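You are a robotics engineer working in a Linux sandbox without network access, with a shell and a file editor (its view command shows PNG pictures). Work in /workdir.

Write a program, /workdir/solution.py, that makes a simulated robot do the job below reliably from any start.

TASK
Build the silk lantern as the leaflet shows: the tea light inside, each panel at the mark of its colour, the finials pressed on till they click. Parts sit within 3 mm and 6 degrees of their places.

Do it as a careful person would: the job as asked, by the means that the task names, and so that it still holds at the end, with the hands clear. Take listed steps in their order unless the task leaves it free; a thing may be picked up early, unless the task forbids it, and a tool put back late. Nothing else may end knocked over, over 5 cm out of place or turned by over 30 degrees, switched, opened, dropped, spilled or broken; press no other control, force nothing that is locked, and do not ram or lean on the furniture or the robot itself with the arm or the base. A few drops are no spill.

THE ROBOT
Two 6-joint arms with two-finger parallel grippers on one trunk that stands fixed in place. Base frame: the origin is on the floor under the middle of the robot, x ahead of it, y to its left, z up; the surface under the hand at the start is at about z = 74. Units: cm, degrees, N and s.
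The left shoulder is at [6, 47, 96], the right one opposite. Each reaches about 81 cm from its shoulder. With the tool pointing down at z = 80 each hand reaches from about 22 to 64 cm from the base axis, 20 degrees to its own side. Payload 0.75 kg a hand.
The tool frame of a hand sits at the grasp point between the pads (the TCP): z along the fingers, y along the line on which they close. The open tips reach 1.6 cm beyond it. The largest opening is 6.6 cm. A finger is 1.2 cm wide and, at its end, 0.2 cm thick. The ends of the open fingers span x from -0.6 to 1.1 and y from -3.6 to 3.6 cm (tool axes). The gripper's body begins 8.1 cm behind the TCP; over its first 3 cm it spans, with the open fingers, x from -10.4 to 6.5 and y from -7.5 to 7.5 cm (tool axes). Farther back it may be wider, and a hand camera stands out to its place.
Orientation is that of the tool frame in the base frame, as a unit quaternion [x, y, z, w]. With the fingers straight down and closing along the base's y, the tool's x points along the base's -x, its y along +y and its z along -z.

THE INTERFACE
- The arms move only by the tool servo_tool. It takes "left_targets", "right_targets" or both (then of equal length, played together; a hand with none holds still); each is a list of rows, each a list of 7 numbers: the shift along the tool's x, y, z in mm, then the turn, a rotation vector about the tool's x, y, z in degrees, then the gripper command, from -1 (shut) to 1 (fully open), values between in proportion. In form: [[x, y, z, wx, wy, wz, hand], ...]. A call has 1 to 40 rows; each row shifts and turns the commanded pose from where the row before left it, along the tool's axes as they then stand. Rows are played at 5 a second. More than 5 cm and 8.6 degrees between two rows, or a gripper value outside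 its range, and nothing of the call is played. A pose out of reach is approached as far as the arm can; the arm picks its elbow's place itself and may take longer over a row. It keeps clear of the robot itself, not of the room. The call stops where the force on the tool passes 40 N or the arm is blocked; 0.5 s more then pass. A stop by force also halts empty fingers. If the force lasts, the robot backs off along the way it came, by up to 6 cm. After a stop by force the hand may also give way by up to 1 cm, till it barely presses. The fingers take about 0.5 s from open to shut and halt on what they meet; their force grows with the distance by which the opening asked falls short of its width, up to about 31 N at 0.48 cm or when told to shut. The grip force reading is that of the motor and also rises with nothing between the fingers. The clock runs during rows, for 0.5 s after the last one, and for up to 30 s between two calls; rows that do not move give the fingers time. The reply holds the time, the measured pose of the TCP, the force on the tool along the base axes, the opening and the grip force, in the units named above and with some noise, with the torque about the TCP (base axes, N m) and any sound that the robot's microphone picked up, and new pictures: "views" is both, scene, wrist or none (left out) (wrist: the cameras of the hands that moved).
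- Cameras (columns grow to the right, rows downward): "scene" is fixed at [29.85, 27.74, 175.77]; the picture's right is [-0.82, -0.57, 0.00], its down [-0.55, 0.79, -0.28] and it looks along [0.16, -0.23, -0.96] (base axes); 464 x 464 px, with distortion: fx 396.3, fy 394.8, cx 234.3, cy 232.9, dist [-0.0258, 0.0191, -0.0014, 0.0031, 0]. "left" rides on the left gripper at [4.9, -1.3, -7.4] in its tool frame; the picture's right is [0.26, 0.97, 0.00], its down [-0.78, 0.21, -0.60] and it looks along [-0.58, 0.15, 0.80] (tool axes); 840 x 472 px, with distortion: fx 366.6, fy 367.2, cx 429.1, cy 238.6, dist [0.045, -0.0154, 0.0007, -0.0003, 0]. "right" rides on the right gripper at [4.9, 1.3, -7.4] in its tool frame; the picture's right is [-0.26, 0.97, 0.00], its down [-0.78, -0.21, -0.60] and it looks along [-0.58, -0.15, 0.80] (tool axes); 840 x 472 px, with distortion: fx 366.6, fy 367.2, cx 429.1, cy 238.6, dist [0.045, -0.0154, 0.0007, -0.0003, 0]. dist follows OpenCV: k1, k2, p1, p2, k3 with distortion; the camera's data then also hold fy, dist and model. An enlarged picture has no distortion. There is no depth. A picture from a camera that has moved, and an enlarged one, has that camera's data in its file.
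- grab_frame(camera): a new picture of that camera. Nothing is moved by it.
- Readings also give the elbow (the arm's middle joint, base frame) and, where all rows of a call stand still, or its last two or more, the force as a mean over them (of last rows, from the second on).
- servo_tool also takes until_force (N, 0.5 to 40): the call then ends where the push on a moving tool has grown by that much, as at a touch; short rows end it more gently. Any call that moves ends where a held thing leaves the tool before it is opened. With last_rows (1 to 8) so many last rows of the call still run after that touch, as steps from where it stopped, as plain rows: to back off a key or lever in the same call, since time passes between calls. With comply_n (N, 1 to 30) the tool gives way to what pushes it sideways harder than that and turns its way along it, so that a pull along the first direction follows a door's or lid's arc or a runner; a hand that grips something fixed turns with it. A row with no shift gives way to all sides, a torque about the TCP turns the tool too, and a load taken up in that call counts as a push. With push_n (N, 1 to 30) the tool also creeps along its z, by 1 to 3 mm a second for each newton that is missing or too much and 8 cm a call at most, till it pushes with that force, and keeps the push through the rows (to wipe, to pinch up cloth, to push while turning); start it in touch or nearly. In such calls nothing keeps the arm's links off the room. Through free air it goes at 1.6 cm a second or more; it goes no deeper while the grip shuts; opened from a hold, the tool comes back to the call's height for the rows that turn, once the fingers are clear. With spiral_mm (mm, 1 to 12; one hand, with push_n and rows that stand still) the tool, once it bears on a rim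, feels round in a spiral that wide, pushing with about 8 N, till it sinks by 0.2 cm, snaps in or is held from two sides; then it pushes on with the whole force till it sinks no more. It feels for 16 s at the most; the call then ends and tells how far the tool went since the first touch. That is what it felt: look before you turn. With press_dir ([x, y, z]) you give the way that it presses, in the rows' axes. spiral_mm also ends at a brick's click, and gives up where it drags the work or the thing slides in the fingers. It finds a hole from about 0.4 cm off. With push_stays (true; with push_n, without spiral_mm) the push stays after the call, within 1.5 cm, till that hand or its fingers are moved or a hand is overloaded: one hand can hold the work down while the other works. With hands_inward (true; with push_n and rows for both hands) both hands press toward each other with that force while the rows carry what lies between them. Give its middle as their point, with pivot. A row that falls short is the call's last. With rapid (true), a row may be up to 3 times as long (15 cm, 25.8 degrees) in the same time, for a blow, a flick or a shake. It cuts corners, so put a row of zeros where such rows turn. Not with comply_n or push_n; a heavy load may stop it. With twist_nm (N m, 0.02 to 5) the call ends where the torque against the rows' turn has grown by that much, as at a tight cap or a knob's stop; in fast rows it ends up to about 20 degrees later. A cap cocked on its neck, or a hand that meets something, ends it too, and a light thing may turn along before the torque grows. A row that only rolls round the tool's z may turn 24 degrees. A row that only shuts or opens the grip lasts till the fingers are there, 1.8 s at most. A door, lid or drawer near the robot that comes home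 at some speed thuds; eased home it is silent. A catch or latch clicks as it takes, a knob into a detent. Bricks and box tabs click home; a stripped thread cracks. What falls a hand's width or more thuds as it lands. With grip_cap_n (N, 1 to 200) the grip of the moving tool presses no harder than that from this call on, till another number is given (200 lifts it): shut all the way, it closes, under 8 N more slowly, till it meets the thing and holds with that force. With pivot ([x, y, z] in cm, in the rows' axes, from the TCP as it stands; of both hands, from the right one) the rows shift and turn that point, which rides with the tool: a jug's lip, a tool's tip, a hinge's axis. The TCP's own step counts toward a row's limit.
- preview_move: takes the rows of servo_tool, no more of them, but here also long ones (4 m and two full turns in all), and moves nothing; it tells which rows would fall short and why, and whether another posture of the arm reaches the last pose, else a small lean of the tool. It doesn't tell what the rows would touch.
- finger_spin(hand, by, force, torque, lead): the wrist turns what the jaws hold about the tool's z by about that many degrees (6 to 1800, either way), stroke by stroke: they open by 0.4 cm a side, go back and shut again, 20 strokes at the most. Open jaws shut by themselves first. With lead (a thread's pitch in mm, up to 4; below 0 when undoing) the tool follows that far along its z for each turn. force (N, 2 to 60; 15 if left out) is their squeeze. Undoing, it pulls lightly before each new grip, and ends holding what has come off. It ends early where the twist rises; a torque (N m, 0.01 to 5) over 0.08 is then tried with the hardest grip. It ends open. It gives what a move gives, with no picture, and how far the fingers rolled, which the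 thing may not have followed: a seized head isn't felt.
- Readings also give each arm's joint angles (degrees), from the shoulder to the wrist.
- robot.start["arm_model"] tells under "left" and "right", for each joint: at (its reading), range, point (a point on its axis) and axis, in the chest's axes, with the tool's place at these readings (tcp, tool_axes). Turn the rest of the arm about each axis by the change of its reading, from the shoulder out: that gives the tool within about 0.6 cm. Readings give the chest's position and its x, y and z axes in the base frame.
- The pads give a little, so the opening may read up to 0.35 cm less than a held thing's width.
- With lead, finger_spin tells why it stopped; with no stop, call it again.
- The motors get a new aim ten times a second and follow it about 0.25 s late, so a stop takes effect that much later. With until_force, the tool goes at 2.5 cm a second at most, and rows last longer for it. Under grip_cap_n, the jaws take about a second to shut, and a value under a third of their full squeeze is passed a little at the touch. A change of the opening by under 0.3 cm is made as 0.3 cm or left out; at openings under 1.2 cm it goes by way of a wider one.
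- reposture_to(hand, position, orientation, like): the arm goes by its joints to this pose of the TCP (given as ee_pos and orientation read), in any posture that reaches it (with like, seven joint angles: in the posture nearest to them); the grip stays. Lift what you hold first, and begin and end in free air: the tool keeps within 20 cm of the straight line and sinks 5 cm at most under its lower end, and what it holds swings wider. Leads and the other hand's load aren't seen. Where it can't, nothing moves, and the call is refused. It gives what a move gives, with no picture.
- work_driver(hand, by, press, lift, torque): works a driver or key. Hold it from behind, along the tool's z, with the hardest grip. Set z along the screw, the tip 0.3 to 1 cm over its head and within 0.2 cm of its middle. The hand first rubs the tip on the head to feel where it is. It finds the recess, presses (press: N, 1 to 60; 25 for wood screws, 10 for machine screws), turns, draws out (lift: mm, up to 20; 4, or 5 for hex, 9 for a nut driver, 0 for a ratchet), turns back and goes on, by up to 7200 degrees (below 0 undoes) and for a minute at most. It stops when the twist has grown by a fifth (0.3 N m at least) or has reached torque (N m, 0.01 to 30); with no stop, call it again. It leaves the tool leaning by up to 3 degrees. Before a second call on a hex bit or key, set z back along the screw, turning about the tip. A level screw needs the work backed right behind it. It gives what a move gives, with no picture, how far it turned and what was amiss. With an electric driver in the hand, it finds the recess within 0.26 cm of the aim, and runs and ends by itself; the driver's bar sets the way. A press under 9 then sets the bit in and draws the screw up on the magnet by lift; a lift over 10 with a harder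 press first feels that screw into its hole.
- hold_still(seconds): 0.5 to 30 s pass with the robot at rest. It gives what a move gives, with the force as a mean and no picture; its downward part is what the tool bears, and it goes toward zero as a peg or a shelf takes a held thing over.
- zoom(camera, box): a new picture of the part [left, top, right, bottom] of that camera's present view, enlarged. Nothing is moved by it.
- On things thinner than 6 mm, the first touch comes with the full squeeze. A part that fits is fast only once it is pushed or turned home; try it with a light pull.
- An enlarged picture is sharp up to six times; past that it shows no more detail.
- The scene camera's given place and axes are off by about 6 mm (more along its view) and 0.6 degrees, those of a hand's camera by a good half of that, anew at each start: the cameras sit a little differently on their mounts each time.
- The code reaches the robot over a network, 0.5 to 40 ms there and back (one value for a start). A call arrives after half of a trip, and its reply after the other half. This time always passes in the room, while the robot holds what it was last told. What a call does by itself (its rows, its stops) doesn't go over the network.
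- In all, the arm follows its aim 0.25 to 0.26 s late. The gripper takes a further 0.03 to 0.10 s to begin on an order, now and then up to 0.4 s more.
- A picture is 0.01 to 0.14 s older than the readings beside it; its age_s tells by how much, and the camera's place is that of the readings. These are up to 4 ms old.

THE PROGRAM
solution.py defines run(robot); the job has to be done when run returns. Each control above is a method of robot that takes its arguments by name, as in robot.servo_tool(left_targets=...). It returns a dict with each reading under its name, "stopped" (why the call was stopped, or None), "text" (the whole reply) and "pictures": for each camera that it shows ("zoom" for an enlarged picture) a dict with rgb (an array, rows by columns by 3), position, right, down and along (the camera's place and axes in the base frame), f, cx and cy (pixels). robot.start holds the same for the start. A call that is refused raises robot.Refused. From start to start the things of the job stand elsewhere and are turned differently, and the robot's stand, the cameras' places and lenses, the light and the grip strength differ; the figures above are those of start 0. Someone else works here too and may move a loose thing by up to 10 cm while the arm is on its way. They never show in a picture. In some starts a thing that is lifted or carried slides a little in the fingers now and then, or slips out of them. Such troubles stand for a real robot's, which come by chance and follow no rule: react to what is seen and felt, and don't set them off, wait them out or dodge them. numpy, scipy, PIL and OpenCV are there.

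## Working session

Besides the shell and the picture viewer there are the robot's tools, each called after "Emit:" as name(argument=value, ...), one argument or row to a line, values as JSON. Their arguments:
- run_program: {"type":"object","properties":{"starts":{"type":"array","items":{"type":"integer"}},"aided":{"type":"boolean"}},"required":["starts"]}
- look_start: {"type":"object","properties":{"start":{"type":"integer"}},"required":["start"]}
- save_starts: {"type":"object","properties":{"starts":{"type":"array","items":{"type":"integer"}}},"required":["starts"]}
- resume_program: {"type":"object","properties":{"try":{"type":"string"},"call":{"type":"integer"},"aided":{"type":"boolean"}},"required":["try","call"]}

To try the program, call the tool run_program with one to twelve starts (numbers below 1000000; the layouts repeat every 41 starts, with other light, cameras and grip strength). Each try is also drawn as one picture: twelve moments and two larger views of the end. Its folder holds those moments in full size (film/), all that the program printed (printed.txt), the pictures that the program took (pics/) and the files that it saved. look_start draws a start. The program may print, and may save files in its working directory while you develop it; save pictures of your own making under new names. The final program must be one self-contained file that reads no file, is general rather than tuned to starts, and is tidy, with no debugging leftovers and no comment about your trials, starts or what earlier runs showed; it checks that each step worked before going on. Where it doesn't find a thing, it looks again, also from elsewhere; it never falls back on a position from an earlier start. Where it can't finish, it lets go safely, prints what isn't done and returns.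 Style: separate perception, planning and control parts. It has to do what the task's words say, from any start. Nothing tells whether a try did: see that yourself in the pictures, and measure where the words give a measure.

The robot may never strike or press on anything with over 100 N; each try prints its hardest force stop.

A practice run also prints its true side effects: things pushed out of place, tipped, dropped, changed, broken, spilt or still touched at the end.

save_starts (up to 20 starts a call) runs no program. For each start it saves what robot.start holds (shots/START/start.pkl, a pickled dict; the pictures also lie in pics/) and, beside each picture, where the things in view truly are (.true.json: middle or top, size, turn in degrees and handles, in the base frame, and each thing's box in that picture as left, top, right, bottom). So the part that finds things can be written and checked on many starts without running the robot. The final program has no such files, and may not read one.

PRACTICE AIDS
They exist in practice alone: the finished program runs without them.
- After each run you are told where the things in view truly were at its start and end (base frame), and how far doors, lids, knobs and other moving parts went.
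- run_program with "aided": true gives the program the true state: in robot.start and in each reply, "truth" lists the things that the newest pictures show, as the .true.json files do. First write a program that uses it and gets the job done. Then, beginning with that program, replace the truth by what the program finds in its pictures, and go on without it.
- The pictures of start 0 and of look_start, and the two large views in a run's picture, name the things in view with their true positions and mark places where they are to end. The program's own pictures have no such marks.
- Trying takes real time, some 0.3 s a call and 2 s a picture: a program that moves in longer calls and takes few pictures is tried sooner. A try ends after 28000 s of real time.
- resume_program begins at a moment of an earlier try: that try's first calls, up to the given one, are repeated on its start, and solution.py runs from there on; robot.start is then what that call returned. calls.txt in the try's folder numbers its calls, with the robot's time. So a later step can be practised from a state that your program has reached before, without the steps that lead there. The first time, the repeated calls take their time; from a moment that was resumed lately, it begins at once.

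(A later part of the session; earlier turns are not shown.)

```bash
cd /workdir && cp tmp/final_049.py solution.py && md5sum solution.py && python -c "import solution"
```

```text
b112593dcfa459a899d539665713f1da  solution.py
```

Emit:
run_program(
  starts=[7216,7217,7218,7219,7220,7221,7222,7223,7224,7225,7226,7227],
)

```text
start 7216: the program ran to its end; ended at 1408 s after 934 calls; force stops 0; side effects: none; picture: runs/049_start7216/film.png
truly, at the start (base frame, cm): lantern base middle [47.6, -0.8, 80.3], turned -178.0 degrees; grooved post middle [50.7, -18.0, 79.5], turned -92.0 degrees; grooved post middle [57.2, -18.2, 79.5], turned -92.0 degrees; grooved post middle [50.5, -24.0, 79.5], turned -92.0 degrees; grooved post middle [57.0, -24.2, 79.5], turned -92.0 degrees; battery tea light middle [30.7, 17.6, 76.4], turned 99.0 degrees; red silk panel middle [45.8, 25.4, 79.3], turned -89.0 degrees; blue silk panel middle [56.8, 25.6, 79.3], turned -89.0 degrees; black silk panel middle [51.3, 25.5, 79.3], turned -89.0 degrees; yellow silk panel middle [40.3, 25.3, 79.3], turned -89.0 degrees; lantern top frame middle [39.1, -25.1, 76.4], turned -92.0 degrees; gold finial middle [52.0, -28.4, 75.8], turned 79.0 degrees; gold finial middle [56.6, -29.9, 75.8], turned 88.0 degrees; gold finial middle [52.6, -35.8, 75.8], turned -164.0 degrees; gold finial middle [60.7, -35.8, 74.9], turned -90.0 degrees; panel board middle [45.9, 25.4, 75.3], turned -89.0 degrees
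truly, at the end (base frame, cm): lantern base middle [32.7, 4.9, 80.3], turned 164.0 degrees; grooved post middle [29.3, 11.1, 80.1], turned -106.0 degrees; grooved post middle [26.5, 1.5, 80.1], turned -16.0 degrees; grooved post middle [38.9, 8.3, 80.1], turned -105.0 degrees; grooved post middle [36.1, -1.3, 80.1], turned -16.0 degrees; battery tea light middle [32.8, 4.9, 77.1], turned -112.0 degrees; red silk panel middle [34.1, 9.7, 80.3], turned -16.0 degrees; blue silk panel middle [27.9, 6.3, 80.3], turned -106.0 degrees; black silk panel middle [31.3, 0.1, 80.3], turned -16.0 degrees; yellow silk panel middle [37.5, 3.5, 80.3], turned -106.0 degrees; lantern top frame middle [32.7, 4.9, 85.3], turned 164.0 degrees; gold finial middle [29.3, 11.1, 86.8], turned -161.0 degrees; gold finial middle [36.2, -1.3, 86.8], turned 16.0 degrees; gold finial middle [38.9, 8.4, 86.8], turned 174.0 degrees; gold finial middle [26.5, 1.5, 86.8], turned 11.0 degrees; post board middle [45.9, -25.3, 75.2], turned -92.0 degrees
Trouble: the base is not where it was
The lantern is built.

start 7217: the program ran to its end; ended at 1635 s after 1117 calls; force stops 0; side effects: none; picture: runs/049_start7217/film.png
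truly, at the start (base frame, cm): lantern base middle [46.9, 1.7, 80.3], turned -154.0 degrees; grooved post middle [48.5, -19.7, 79.5], turned -80.0 degrees; grooved post middle [54.8, -18.5, 79.5], turned -80.0 degrees; grooved post middle [49.5, -25.6, 79.5], turned -80.0 degrees; grooved post middle [55.9, -24.4, 79.5], turned -80.0 degrees; battery tea light middle [29.7, 29.4, 76.4], turned 164.0 degrees; red silk panel middle [44.9, 22.5, 79.3], turned -90.0 degrees; blue silk panel middle [55.9, 22.5, 79.3], turned -90.0 degrees; black silk panel middle [50.4, 22.5, 79.3], turned -90.0 degrees; yellow silk panel middle [39.4, 22.5, 79.3], turned -90.0 degrees; lantern top frame middle [38.7, -29.1, 76.4], turned -80.0 degrees; gold finial middle [51.0, -31.1, 75.8], turned 100.0 degrees; gold finial middle [54.8, -30.3, 75.8], turned -107.0 degrees; gold finial middle [51.9, -36.0, 75.8], turned 100.0 degrees; gold finial middle [60.2, -38.0, 74.9], turned 9.0 degrees; panel board middle [45.0, 22.5, 75.3], turned -90.0 degrees
truly, at the end (base frame, cm): lantern base middle [33.7, 4.1, 80.3], turned -171.0 degrees; grooved post middle [28.0, 8.3, 80.1], turned 8.0 degrees; grooved post middle [29.5, -1.6, 80.1], turned -170.0 degrees; grooved post middle [37.9, 9.8, 80.1], turned -82.0 degrees; grooved post middle [39.4, -0.1, 80.1], turned -172.0 degrees; battery tea light middle [33.8, 4.1, 77.1], turned -8.0 degrees; red silk panel middle [33.0, 9.0, 80.3], turned -171.0 degrees; yellow silk panel middle [38.7, 4.8, 80.3], turned 99.0 degrees; lantern top frame middle [33.7, 4.1, 85.3], turned 9.0 degrees; gold finial middle [39.4, -0.1, 86.8], turned -151.0 degrees; gold finial middle [28.0, 8.3, 86.8], turned -2.0 degrees; gold finial middle [37.9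, 9.8, 86.8], turned -134.0 degrees; gold finial middle [29.5, -1.6, 86.8], turned -158.0 degrees; post board middle [45.4, -27.8, 75.2], turned -80.0 degrees; panel board middle [44.9, 22.5, 75.3], turned -90.0 degrees
Trouble: no clear way
Trouble: no clear way
The lantern is built.

start 7218: the program ran to its end; ended at 1391 s after 929 calls; force stops 0; side effects: none; picture: runs/049_start7218/film.png
truly, at the start (base frame, cm): lantern base middle [46.8, 5.8, 80.3], turned 14.0 degrees; grooved post middle [47.3, -11.4, 79.5], turned -89.0 degrees; grooved post middle [53.8, -11.3, 79.5], turned -89.0 degrees; grooved post middle [47.4, -17.4, 79.5], turned -89.0 degrees; grooved post middle [53.9, -17.3, 79.5], turned -89.0 degrees; battery tea light middle [32.4, 24.2, 76.7], turned -149.0 degrees; red silk panel middle [46.0, 25.7, 79.3], turned -83.0 degrees; blue silk panel middle [56.9, 27.1, 79.3], turned -83.0 degrees; black silk panel middle [51.5, 26.4, 79.3], turned -83.0 degrees; yellow silk panel middle [40.6, 25.0, 79.3], turned -83.0 degrees; lantern top frame middle [36.1, -19.0, 76.4], turned -89.0 degrees; gold finial middle [48.0, -23.1, 75.8], turned 91.0 degrees; gold finial middle [55.9, -21.0, 75.8], turned 38.0 degrees; gold finial middle [51.5, -33.2, 75.0], turned 66.0 degrees; gold finial middle [53.9, -28.0, 75.8], turned 91.0 degrees; panel board middle [46.1, 25.7, 75.3], turned -83.0 degrees
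truly, at the end (base frame, cm): lantern base middle [32.5, 2.2, 80.3], turned -2.0 degrees; grooved post middle [37.3, -3.0, 80.1], turned -4.0 degrees; grooved post middle [37.6, 7.0, 80.1], turned -92.0 degrees; grooved post middle [27.6, 7.3, 80.1], turned -2.0 degrees; battery tea light middle [32.5, 2.2, 77.1], turned 26.0 degrees; red silk panel middle [32.3, -2.9, 80.3], turned 179.0 degrees; blue silk panel middle [37.5, 2.0, 80.3], turned -92.0 degrees; black silk panel middle [32.6, 7.2, 80.3], turned -2.0 degrees; lantern top frame middle [32.5, 2.2, 85.3], turned 178.0 degrees; gold finial middle [37.6, 7.0, 86.8], turned -179.0 degrees; gold finial middle [27.3, -2.7, 86.8], turned 104.0 degrees; gold finial middle [37.3, -3.0, 86.8], turned 43.0 degrees; gold finial middle [27.6, 7.3, 86.8], turned 128.0 degrees; panel board middle [46.2, 25.7, 75.3], turned -83.0 degrees; post board middle [42.9, -18.9, 75.2], turned -89.0 degrees
The lantern is built.

start 7219: the program ran to its end; ended at 1470 s after 1036 calls; force stops 0; side effects: none; picture: runs/049_start7219/film.png
truly, at the start (base frame, cm): lantern base middle [33.4, 12.6, 80.3], turned 87.0 degrees; grooved post middle [44.5, -8.0, 79.5], turned -90.0 degrees; grooved post middle [51.0, -8.0, 79.5], turned -90.0 degrees; grooved post middle [44.5, -14.0, 79.5], turned -90.0 degrees; grooved post middle [51.0, -14.0, 79.5], turned -90.0 degrees; battery tea light middle [29.8, 25.3, 76.7], turned 8.0 degrees; red silk panel middle [41.7, 33.2, 79.3], turned -82.0 degrees; blue silk panel middle [52.6, 34.6, 79.3], turned -82.0 degrees; black silk panel middle [47.2, 33.9, 79.3], turned -82.0 degrees; yellow silk panel middle [36.3, 32.5, 79.3], turned -82.0 degrees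; lantern top frame middle [33.2, -15.5, 76.4], turned -90.0 degrees; gold finial middle [45.8, -17.8, 75.8], turned -111.0 degrees; gold finial middle [50.8, -19.7, 75.8], turned 90.0 degrees; gold finial middle [46.1, -23.6, 75.8], turned -103.0 degrees; gold finial middle [50.0, -28.0, 75.0], turned 157.0 degrees; post board middle [40.0, -15.5, 75.2], turned -90.0 degrees
truly, at the end (base frame, cm): lantern base middle [27.9, 4.6, 80.3], turned 90.0 degrees; grooved post middle [32.9, 9.5, 80.1], turned 0.0 degrees; grooved post middle [22.9, -0.4, 80.1], turned -89.0 degrees; grooved post middle [22.9, 9.6, 80.1], turned -90.0 degrees; grooved post middle [32.8, -0.5, 80.1], turned -1.0 degrees; battery tea light middle [27.8, 4.6, 77.1], turned 28.0 degrees; blue silk panel middle [28.0, 9.6, 80.3], turned 179.0 degrees; black silk panel middle [22.8, 4.5, 80.3], turned 90.0 degrees; yellow silk panel middle [27.9, -0.4, 80.3], turned 180.0 degrees; lantern top frame middle [27.9, 4.5, 85.3], turned 180.0 degrees; gold finial middle [22.9, 9.6, 86.8], turned -1.0 degrees; gold finial middle [32.9, -0.4, 86.8], turned 107.0 degrees; gold finial middle [32.9, 9.6, 86.8], turned -155.0 degrees; gold finial middle [22.9, -0.4, 86.8], turned 115.0 degrees; panel board middle [41.6, 33.2, 75.3], turned -82.0 degrees; post board middle [40.0, -15.5, 75.2], turned -90.0 degrees
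The lantern is built.

start 7220: the program ran to its end; ended at 1666 s after 1123 calls; force stops 0; side effects: none; picture: runs/049_start7220/film.png
truly, at the start (base frame, cm): lantern base middle [50.4, -2.0, 80.3], turned 92.0 degrees; grooved post middle [48.3, -23.8, 79.5], turned -92.0 degrees; grooved post middle [54.8, -24.0, 79.5], turned -92.0 degrees; grooved post middle [48.1, -29.8, 79.5], turned -92.0 degrees; grooved post middle [54.6, -30.0, 79.5], turned -92.0 degrees; battery tea light middle [35.0, 16.6, 76.7], turned -141.0 degrees; red silk panel middle [46.2, 20.1, 79.3], turned -100.0 degrees; blue silk panel middle [57.1, 18.3, 79.3], turned -100.0 degrees; black silk panel middle [51.6, 19.2, 79.3], turned -100.0 degrees; yellow silk panel middle [40.8, 21.1, 79.3], turned -100.0 degrees; lantern top frame middle [36.7, -31.0, 76.4], turned -92.0 degrees; gold finial middle [48.4, -35.5, 75.8], turned 88.0 degrees; gold finial middle [54.2, -35.7, 75.8], turned 88.0 degrees; gold finial middle [48.2, -40.5, 75.8], turned 88.0 degrees; gold finial middle [54.9, -42.4, 75.8], turned 32.0 degrees; panel board middle [46.4, 20.1, 75.3], turned -100.0 degrees
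truly, at the end (base frame, cm): lantern base middle [32.1, 2.6, 80.3], turned 92.0 degrees; grooved post middle [26.9, 7.5, 80.1], turned -87.0 degrees; grooved post middle [27.3, -2.5, 80.1], turned -177.0 degrees; grooved post middle [36.9, 7.8, 80.1], turned -87.0 degrees; grooved post middle [37.4, -2.1, 80.1], turned -178.0 degrees; battery tea light middle [32.2, 2.7, 77.1], turned -26.0 degrees; red silk panel middle [37.2, 2.9, 80.3], turned -88.0 degrees; blue silk panel middle [32.0, 7.7, 80.3], turned 2.0 degrees; yellow silk panel middle [32.4, -2.3, 80.3], turned -178.0 degrees; lantern top frame middle [32.1, 2.6, 85.3], turned -88.0 degrees; gold finial middle [37.3, -2.1, 86.8], turned -157.0 degrees; gold finial middle [27.3, -2.5, 86.8], turned 153.0 degrees; gold finial middle [36.9, 7.8, 86.8], turned 77.0 degrees; gold finial middle [26.9, 7.4, 86.8], turned 133.0 degrees; post board middle [43.6, -31.2, 75.2], turned -92.0 degrees; panel board middle [46.3, 20.1, 75.3], turned -100.0 degrees
Trouble: the arm met something on its way
Trouble: the top frame has slipped out of the fingers
The lantern is built.

start 7221: the program ran to its end; ended at 1805 s after 1244 calls; force stops 0; side effects: none; picture: runs/049_start7221/film.png
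truly, at the start (base frame, cm): lantern base middle [44.1, 13.0, 80.3], turned 78.0 degrees; grooved post middle [46.3, -3.1, 79.5], turned -89.0 degrees; grooved post middle [52.7, -3.0, 79.5], turned -89.0 degrees; grooved post middle [46.4, -9.1, 79.5], turned -89.0 degrees; grooved post middle [52.9, -9.0, 79.5], turned -89.0 degrees; battery tea light middle [30.8, 24.5, 76.4], turned 82.0 degrees; red silk panel middle [40.3, 32.8, 79.3], turned -92.0 degrees; blue silk panel middle [51.3, 32.5, 79.3], turned -92.0 degrees; black silk panel middle [45.8, 32.7, 79.3], turned -92.0 degrees; yellow silk panel middle [34.8, 33.0, 79.3], turned -92.0 degrees; lantern top frame middle [35.1, -10.9, 76.4], turned -89.0 degrees; gold finial middle [45.8, -13.7, 75.8], turned -118.0 degrees; gold finial middle [50.4, -13.0, 75.8], turned -43.0 degrees; gold finial middle [47.2, -19.8, 75.8], turned 91.0 degrees; gold finial middle [49.7, -28.0, 75.0], turned -123.0 degrees; panel board middle [40.4, 32.8, 75.3], turned -92.0 degrees
truly, at the end (base frame, cm): lantern base middle [29.5, 8.5, 80.3], turned 102.0 degrees; grooved post middle [33.5, 14.4, 80.1], turned -168.0 degrees; grooved post middle [25.7, 2.6, 80.1], turned 11.0 degrees; grooved post middle [35.4, 4.6, 80.1], turned 12.0 degrees; grooved post middle [23.6, 12.3, 80.1], turned 11.0 degrees; battery tea light middle [29.5, 8.5, 77.1], turned -156.0 degrees; red silk panel middle [34.5, 9.4, 80.3], turned 101.0 degrees; blue silk panel middle [28.6, 13.3, 80.3], turned -168.0 degrees; black silk panel middle [24.6, 7.4, 80.3], turned 102.0 degrees; yellow silk panel middle [30.6, 3.5, 80.3], turned -168.0 degrees; lantern top frame middle [29.6, 8.4, 85.3], turned 11.0 degrees; gold finial middle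 [23.6, 12.4, 86.8], turned -31.0 degrees; gold finial middle [25.6, 2.6, 86.8], turned -30.0 degrees; gold finial middle [35.4, 4.6, 86.8], turned 171.0 degrees; gold finial middle [33.4, 14.4, 86.8], turned 0.0 degrees; panel board middle [40.4, 32.8, 75.3], turned -92.0 degrees
Trouble: the post is not where it was
The lantern is built.

start 7222: the program ran to its end; ended at 1743 s after 1171 calls; force stops 0; side effects: none; picture: runs/049_start7222/film.png
truly, at the start (base frame, cm): lantern base middle [45.2, 5.6, 80.3], turned -119.0 degrees; grooved post middle [48.9, -12.0, 79.5], turned -90.0 degrees; grooved post middle [55.4, -12.0, 79.5], turned -90.0 degrees; grooved post middle [48.9, -18.0, 79.5], turned -90.0 degrees; grooved post middle [55.4, -18.0, 79.5], turned -90.0 degrees; battery tea light middle [30.5, 22.9, 76.5], turned -156.0 degrees; red silk panel middle [45.3, 26.7, 79.3], turned -90.0 degrees; blue silk panel middle [56.3, 26.7, 79.3], turned -90.0 degrees; black silk panel middle [50.8, 26.7, 79.3], turned -90.0 degrees; yellow silk panel middle [39.8, 26.6, 79.3], turned -90.0 degrees; lantern top frame middle [37.6, -19.4, 76.4], turned -90.0 degrees; gold finial middle [46.8, -23.2, 75.8], turned 49.0 degrees; gold finial middle [53.2, -22.8, 75.8], turned -98.0 degrees; gold finial middle [47.6, -33.2, 74.9], turned 155.0 degrees; gold finial middle [60.4, -29.8, 75.0], turned -53.0 degrees; panel board middle [45.4, 26.7, 75.3], turned -90.0 degrees
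truly, at the end (base frame, cm): lantern base middle [33.7, 1.2, 80.3], turned -85.0 degrees; grooved post middle [38.3, 6.6, 80.1], turned -85.0 degrees; grooved post middle [28.3, 5.7, 80.1], turned 5.0 degrees; battery tea light middle [33.7, 1.2, 77.1], turned 9.0 degrees; red silk panel middle [28.7, 0.8, 80.3], turned 95.0 degrees; blue silk panel middle [34.1, -3.8, 80.3], turned 5.0 degrees; black silk panel middle [38.7, 1.6, 80.3], turned -86.0 degrees; yellow silk panel middle [33.3, 6.1, 80.3], turned -175.0 degrees; lantern top frame middle [33.7, 1.2, 85.3], turned -175.0 degrees; gold finial middle [38.3, 6.6, 86.8], turned -4.0 degrees; gold finial middle [39.1, -3.4, 86.8], turned -69.0 degrees; gold finial middle [29.2, -4.2, 86.8], turned 69.0 degrees; gold finial middle [28.3, 5.8, 86.8], turned -1.0 degrees; panel board middle [45.0, 26.7, 75.3], turned -89.0 degrees; post board middle [44.4, -19.5, 75.2], turned -90.0 degrees
The lantern is built.

start 7223: the program ran to its end; ended at 338 s after 124 calls; force stops 0; side effects: none; picture: runs/049_start7223/film.png
truly, at the start (base frame, cm): lantern base middle [44.9, 0.0, 80.3], turned 170.0 degrees; grooved post middle [52.7, -18.2, 79.5], turned -83.0 degrees; grooved post middle [59.1, -17.4, 79.5], turned -83.0 degrees; grooved post middle [53.3, -24.2, 79.5], turned -83.0 degrees; grooved post middle [59.8, -23.4, 79.5], turned -83.0 degrees; battery tea light middle [37.2, 27.3, 76.5], turned 80.0 degrees; red silk panel middle [51.4, 21.0, 79.3], turned -95.0 degrees; blue silk panel middle [62.4, 20.0, 79.3], turned -95.0 degrees; black silk panel middle [56.9, 20.5, 79.3], turned -95.0 degrees; yellow silk panel middle [45.9, 21.5, 79.3], turned -95.0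 degrees; lantern top frame middle [42.3, -26.9, 76.4], turned -83.0 degrees; gold finial middle [54.5, -29.8, 75.8], turned 97.0 degrees; gold finial middle [58.7, -31.0, 75.8], turned 26.0 degrees; gold finial middle [52.9, -34.1, 75.8], turned 142.0 degrees; gold finial middle [60.8, -34.1, 75.8], turned 97.0 degrees; post board middle [49.0, -26.2, 75.2], turned -83.0 degrees
truly, at the end (base frame, cm): lantern base middle [37.9, 2.5, 80.3], turned -174.0 degrees; grooved post middle [52.7, -18.2, 79.5], turned -83.0 degrees; grooved post middle [59.1, -17.4, 79.5], turned -83.0 degrees; grooved post middle [53.3, -24.2, 79.5], turned -83.0 degrees; grooved post middle [59.8, -23.4, 79.5], turned -83.0 degrees; battery tea light middle [48.9, 44.1, 75.9], turned 167.0 degrees; red silk panel middle [51.4, 21.0, 79.3], turned -95.0 degrees; blue silk panel middle [62.4, 20.0, 79.3], turned -95.0 degrees; black silk panel middle [56.9, 20.5, 79.3], turned -95.0 degrees; yellow silk panel middle [45.9, 21.5, 79.3], turned -95.0 degrees; lantern top frame middle [42.3, -26.9, 76.4], turned -83.0 degrees; gold finial middle [54.5, -29.8, 75.8], turned 97.0 degrees; gold finial middle [58.7, -31.0, 75.8], turned 26.0 degrees; gold finial middle [52.9, -34.1, 75.8], turned 142.0 degrees; gold finial middle [60.8, -34.1, 75.8], turned 97.0 degrees; post board middle [49.0, -26.2, 75.2], turned -83.0 degrees
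Trouble: the tea light has moved in the fingers
Trouble: the tea light has moved in the fingers
Trouble: the tea light has moved in the fingers
Trouble: the tea light has moved in the fingers
Trouble: the tea light has moved in the fingers
Trouble: the tea light has moved in the fingers
Trouble: the tea light has moved in the fingers
Trouble: the tea light has moved in the fingers
Trouble: the tea light has moved in the fingers
Trouble: the tea light has moved in the fingers
Trouble: the tea light has moved in the fingers
Trouble: the tea light has moved in the fingers
Trouble: the tea light has moved in the fingers
Trouble: the tea light has moved in the fingers
Trouble: the tea light has moved in the fingers
Not done: tea light (not in place), post (not in place), post (not in place), post (not in place), post (not in place), yellow panel (not in place), red panel (not in place), black panel (not in place), blue panel (not in place), top frame (not in place), finial (not in place), finial (not in place), finial (not in place), finial (not in place)

start 7224: the program ran to its end; ended at 3265 s after 1694 calls; force stops 0; side effects: none; picture: runs/049_start7224/film.png
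truly, at the start (base frame, cm): lantern base middle [49.1, -1.8, 80.3], turned -132.0 degrees; grooved post middle [47.7, -18.4, 79.5], turned -90.0 degrees; grooved post middle [54.2, -18.5, 79.5], turned -90.0 degrees; grooved post middle [47.7, -24.4, 79.5], turned -90.0 degrees; grooved post middle [54.2, -24.5, 79.5], turned -90.0 degrees; battery tea light middle [32.1, 23.7, 76.7], turned 98.0 degrees; red silk panel middle [44.9, 17.5, 79.3], turned -90.0 degrees; blue silk panel middle [55.9, 17.5, 79.3], turned -90.0 degrees; black silk panel middle [50.4, 17.5, 79.3], turned -90.0 degrees; yellow silk panel middle [39.4, 17.5, 79.3], turned -90.0 degrees; lantern top frame middle [36.4, -25.9, 76.4], turned -90.0 degrees; gold finial middle [48.2, -30.1, 75.8], turned 90.0 degrees; gold finial middle [54.0, -30.2, 75.8], turned 90.0 degrees; gold finial middle [46.9, -33.4, 75.8], turned -166.0 degrees; gold finial middle [54.0, -35.2, 75.8], turned 90.0 degrees; post board middle [43.2, -25.9, 75.2], turned -90.0 degrees
truly, at the end (base frame, cm): lantern base middle [33.2, 1.3, 80.3], turned -169.0 degrees; grooved post middle [27.3, 5.2, 80.1], turned 11.0 degrees; grooved post middle [29.3, -4.6, 80.1], turned -168.0 degrees; grooved post middle [37.1, 7.1, 80.1], turned -76.0 degrees; grooved post middle [39.2, -2.7, 80.1], turned -169.0 degrees; battery tea light middle [33.3, 1.2, 77.1], turned 5.0 degrees; red silk panel middle [32.1, 6.1, 80.3], turned 11.0 degrees; blue silk panel middle [28.2, 0.4, 80.3], turned -78.0 degrees; black silk panel middle [34.3, -3.6, 80.3], turned 11.0 degrees; yellow silk panel middle [32.2, -13.8, 74.9], turned 87.0 degrees; lantern top frame middle [36.4, -25.9, 76.4], turned -90.0 degrees; gold finial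 middle [48.2, -30.1, 75.8], turned 90.0 degrees; gold finial middle [54.0, -30.1, 75.8], turned 90.0 degrees; gold finial middle [46.9, -33.4, 75.8], turned -166.0 degrees; gold finial middle [54.0, -35.1, 75.8], turned 90.0 degrees; post board middle [43.2, -25.9, 75.2], turned -90.0 degrees
Trouble: the hand does not settle
Trouble: the yellow panel has moved in the fingers
Trouble: out of reach
Trouble: the yellow panel has moved in the fingers
Trouble: the yellow panel has slipped out of the fingers
Trouble: the panel is not to be found
Trouble: the panel is not to be found
Trouble: the panel is not to be found
Trouble: the panel is not to be found
Trouble: the panel is not to be found
Trouble: the panel is not to be found
Trouble: the panel is not to be found
Trouble: the panel is not to be found
Trouble: the panel is not to be found
Trouble: the panel is not to be found
Trouble: the panel is not to be found
Trouble: the panel is not to be found
Trouble: the panel is not to be found
Trouble: the panel is not to be found
Trouble: the panel is not to be found
Not done: yellow panel (not in place), top frame (not in place), finial (not in place), finial (not in place), finial (not in place), finial (not in place)

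start 7225: the program ran to its end; ended at 2050 s after 1336 calls; force stops 0; side effects: none; picture: runs/049_start7225/film.png
truly, at the start (base frame, cm): lantern base middle [49.9, 5.9, 80.3], turned -115.0 degrees; grooved post middle [55.0, -13.6, 79.5], turned -87.0 degrees; grooved post middle [61.5, -13.3, 79.5], turned -87.0 degrees; grooved post middle [55.3, -19.6, 79.5], turned -87.0 degrees; grooved post middle [61.7, -19.3, 79.5], turned -87.0 degrees; battery tea light middle [36.4, 24.8, 76.7], turned 162.0 degrees; red silk panel middle [49.8, 26.2, 79.3], turned -91.0 degrees; blue silk panel middle [60.8, 26.0, 79.3], turned -91.0 degrees; black silk panel middle [55.3, 26.1, 79.3], turned -91.0 degrees; yellow silk panel middle [44.3, 26.3, 79.3], turned -91.0 degrees; lantern top frame middle [44.0, -21.6, 76.4], turned -87.0 degrees; gold finial middle [56.0, -25.2, 75.8], turned 93.0 degrees; gold finial middle [63.4, -23.2, 75.8], turned -27.0 degrees; gold finial middle [60.1, -26.8, 75.8], turned -87.0 degrees; gold finial middle [64.6, -33.2, 74.9], turned 3.0 degrees; panel board middle [50.0, 26.1, 75.3], turned -91.0 degrees
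truly, at the end (base frame, cm): lantern base middle [36.7, 3.9, 80.3], turned -79.0 degrees; grooved post middle [30.8, 7.8, 80.1], turned 12.0 degrees; grooved post middle [32.8, -2.0, 80.2], turned 12.0 degrees; grooved post middle [40.6, 9.8, 80.2], turned -79.0 degrees; grooved post middle [42.6, 0.0, 80.1], turned 12.0 degrees; battery tea light middle [36.7, 4.0, 77.1], turned 27.0 degrees; red silk panel middle [31.8, 3.0, 80.3], turned -79.0 degrees; blue silk panel middle [37.7, -1.0, 80.3], turned 11.0 degrees; black silk panel middle [41.6, 4.9, 80.3], turned -78.0 degrees; yellow silk panel middle [35.7, 8.8, 80.3], turned -169.0 degrees; lantern top frame middle [36.8, 3.9, 85.3], turned 11.0 degrees; gold finial middle [40.6, 9.8, 86.8], turned 172.0 degrees; gold finial middle [30.8, 7.8, 86.8], turned 29.0 degrees; gold finial middle [42.6, 0.0, 86.8], turned -57.0 degrees; gold finial middle [32.8, -2.0, 86.8], turned -138.0 degrees; panel board middle [49.7, 26.2, 75.3], turned -91.0 degrees
Trouble: the finial lies otherwise than it seemed
Trouble: the finial lies otherwise than it seemed
The lantern is built.

start 7226: the program ran to its end; ended at 1456 s after 1033 calls; force stops 0; side effects: none; picture: runs/049_start7226/film.png
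truly, at the start (base frame, cm): lantern base middle [53.6, 4.0, 80.3], turned -8.0 degrees; grooved post middle [49.3, -14.2, 79.5], turned -84.0 degrees; grooved post middle [55.8, -13.6, 79.5], turned -84.0 degrees; grooved post middle [49.9, -20.2, 79.5], turned -84.0 degrees; grooved post middle [56.4, -19.6, 79.5], turned -84.0 degrees; battery tea light middle [30.7, 24.8, 76.4], turned 79.0 degrees; red silk panel middle [45.8, 25.1, 79.3], turned -83.0 degrees; blue silk panel middle [56.7, 26.4, 79.3], turned -83.0 degrees; black silk panel middle [51.3, 25.8, 79.3], turned -83.0 degrees; yellow silk panel middle [40.4, 24.5, 79.3], turned -83.0 degrees; lantern top frame middle [38.8, -22.8, 76.4], turned -84.0 degrees; gold finial middle [51.0, -25.8, 75.8], turned 96.0 degrees; gold finial middle [56.7, -25.3, 75.8], turned 96.0 degrees; gold finial middle [54.7, -31.5, 75.8], turned 139.0 degrees; gold finial middle [59.1, -31.4, 75.8], turned 113.0 degrees; panel board middle [46.0, 25.2, 75.3], turned -83.0 degrees
truly, at the end (base frame, cm): lantern base middle [34.6, 4.4, 80.3], turned -5.0 degrees; grooved post middle [30.0, 9.9, 80.1], turned -5.0 degrees; grooved post middle [40.0, 9.0, 80.1], turned -95.0 degrees; grooved post middle [39.1, -1.0, 80.1], turned -6.0 degrees; battery tea light middle [34.6, 4.5, 77.1], turned -87.0 degrees; red silk panel middle [34.1, -0.5, 80.3], turned -5.0 degrees; blue silk panel middle [39.5, 4.0, 80.3], turned -95.0 degrees; black silk panel middle [35.0, 9.4, 80.3], turned -5.0 degrees; lantern top frame middle [34.5, 4.5, 85.3], turned 175.0 degrees; gold finial middle [30.0, 9.9, 86.8], turned 90.0 degrees; gold finial middle [39.1, -1.0, 86.8], turned 129.0 degrees; gold finial middle [40.0, 9.0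, 86.8], turned 123.0 degrees; gold finial middle [29.1, -0.1, 86.8], turned 177.0 degrees; panel board middle [46.0, 25.2, 75.3], turned -83.0 degrees; post board middle [45.6, -22.1, 75.2], turned -84.0 degrees
The lantern is built.

start 7227: the program ran to its end; ended at 1625 s after 1144 calls; force stops 0; side effects: none; picture: runs/049_start7227/film.png
truly, at the start (base frame, cm): lantern base middle [52.4, 1.5, 80.3], turned 130.0 degrees; grooved post middle [51.9, -17.4, 79.5], turned -90.0 degrees; grooved post middle [58.4, -17.3, 79.5], turned -90.0 degrees; grooved post middle [52.0, -23.4, 79.5], turned -90.0 degrees; grooved post middle [58.5, -23.3, 79.5], turned -90.0 degrees; battery tea light middle [36.0, 17.3, 76.4], turned 143.0 degrees; red silk panel middle [45.0, 24.2, 79.3], turned -103.0 degrees; blue silk panel middle [55.8, 21.8, 79.3], turned -103.0 degrees; black silk panel middle [50.4, 23.0, 79.3], turned -103.0 degrees; yellow silk panel middle [39.7, 25.5, 79.3], turned -103.0 degrees; lantern top frame middle [40.7, -24.9, 76.4], turned -90.0 degrees; gold finial middle [49.7, -28.8, 75.8], turned 64.0 degrees; gold finial middle [58.3, -29.0, 75.8], turned 90.0 degrees; gold finial middle [49.9, -32.6, 75.8], turned -132.0 degrees; gold finial middle [60.2, -38.4, 75.0], turned 68.0 degrees; panel board middle [45.2, 24.2, 75.3], turned -103.0 degrees
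truly, at the end (base frame, cm): lantern base middle [35.8, 4.2, 80.3], turned 101.0 degrees; grooved post middle [29.9, 8.2, 80.1], turned 10.0 degrees; grooved post middle [31.8, -1.6, 80.1], turned 101.0 degrees; grooved post middle [39.7, 10.1, 80.1], turned -79.0 degrees; grooved post middle [41.6, 0.2, 80.1], turned 11.0 degrees; battery tea light middle [35.7, 4.2, 77.1], turned -98.0 degrees; red silk panel middle [40.6, 5.1, 80.3], turned -79.0 degrees; blue silk panel middle [34.8, 9.1, 80.3], turned 11.0 degrees; black silk panel middle [30.8, 3.2, 80.3], turned -79.0 degrees; yellow silk panel middle [36.7, -0.8, 80.3], turned -170.0 degrees; lantern top frame middle [35.7, 4.2, 85.3], turned -169.0 degrees; gold finial middle [41.6, 0.2, 86.8], turned 163.0 degrees; gold finial middle [29.9, 8.2, 86.8], turned 140.0 degrees; gold finial middle [39.7, 10.0, 86.8], turned -168.0 degrees; gold finial middle [31.8, -1.6, 86.8], turned 58.0 degrees; panel board middle [45.1, 24.2, 75.3], turned -103.0 degrees
The lantern is built.
```

```bash
cd /workdir; ls runs | tail -15; ls runs/049_start7223 runs/049_start7224; wc -l src/*.py; md5sum solution.py
```

```text
048_start8060
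048_start8073
048_start8076
049_start7216
049_start7217
049_start7218
049_start7219
049_start7220
049_start7221
049_start7222
049_start7223
049_start7224
049_start7225
049_start7226
049_start7227
runs/049_start7223:
calls.txt
film
film.png
pics
printed.txt
solution.py

runs/049_start7224:
calls.txt
film
film.png
pics
printed.txt
solution.py
   157 src/a_geometry.py
   289 src/b_shapes.py
   300 src/c_perception.py
   254 src/d_scene.py
   328 src/e_eyes.py
   517 src/f_planning.py
   223 src/g_control.py
   538 src/h_task.py
  2606 total
b112593dcfa459a899d539665713f1da  solution.py
```

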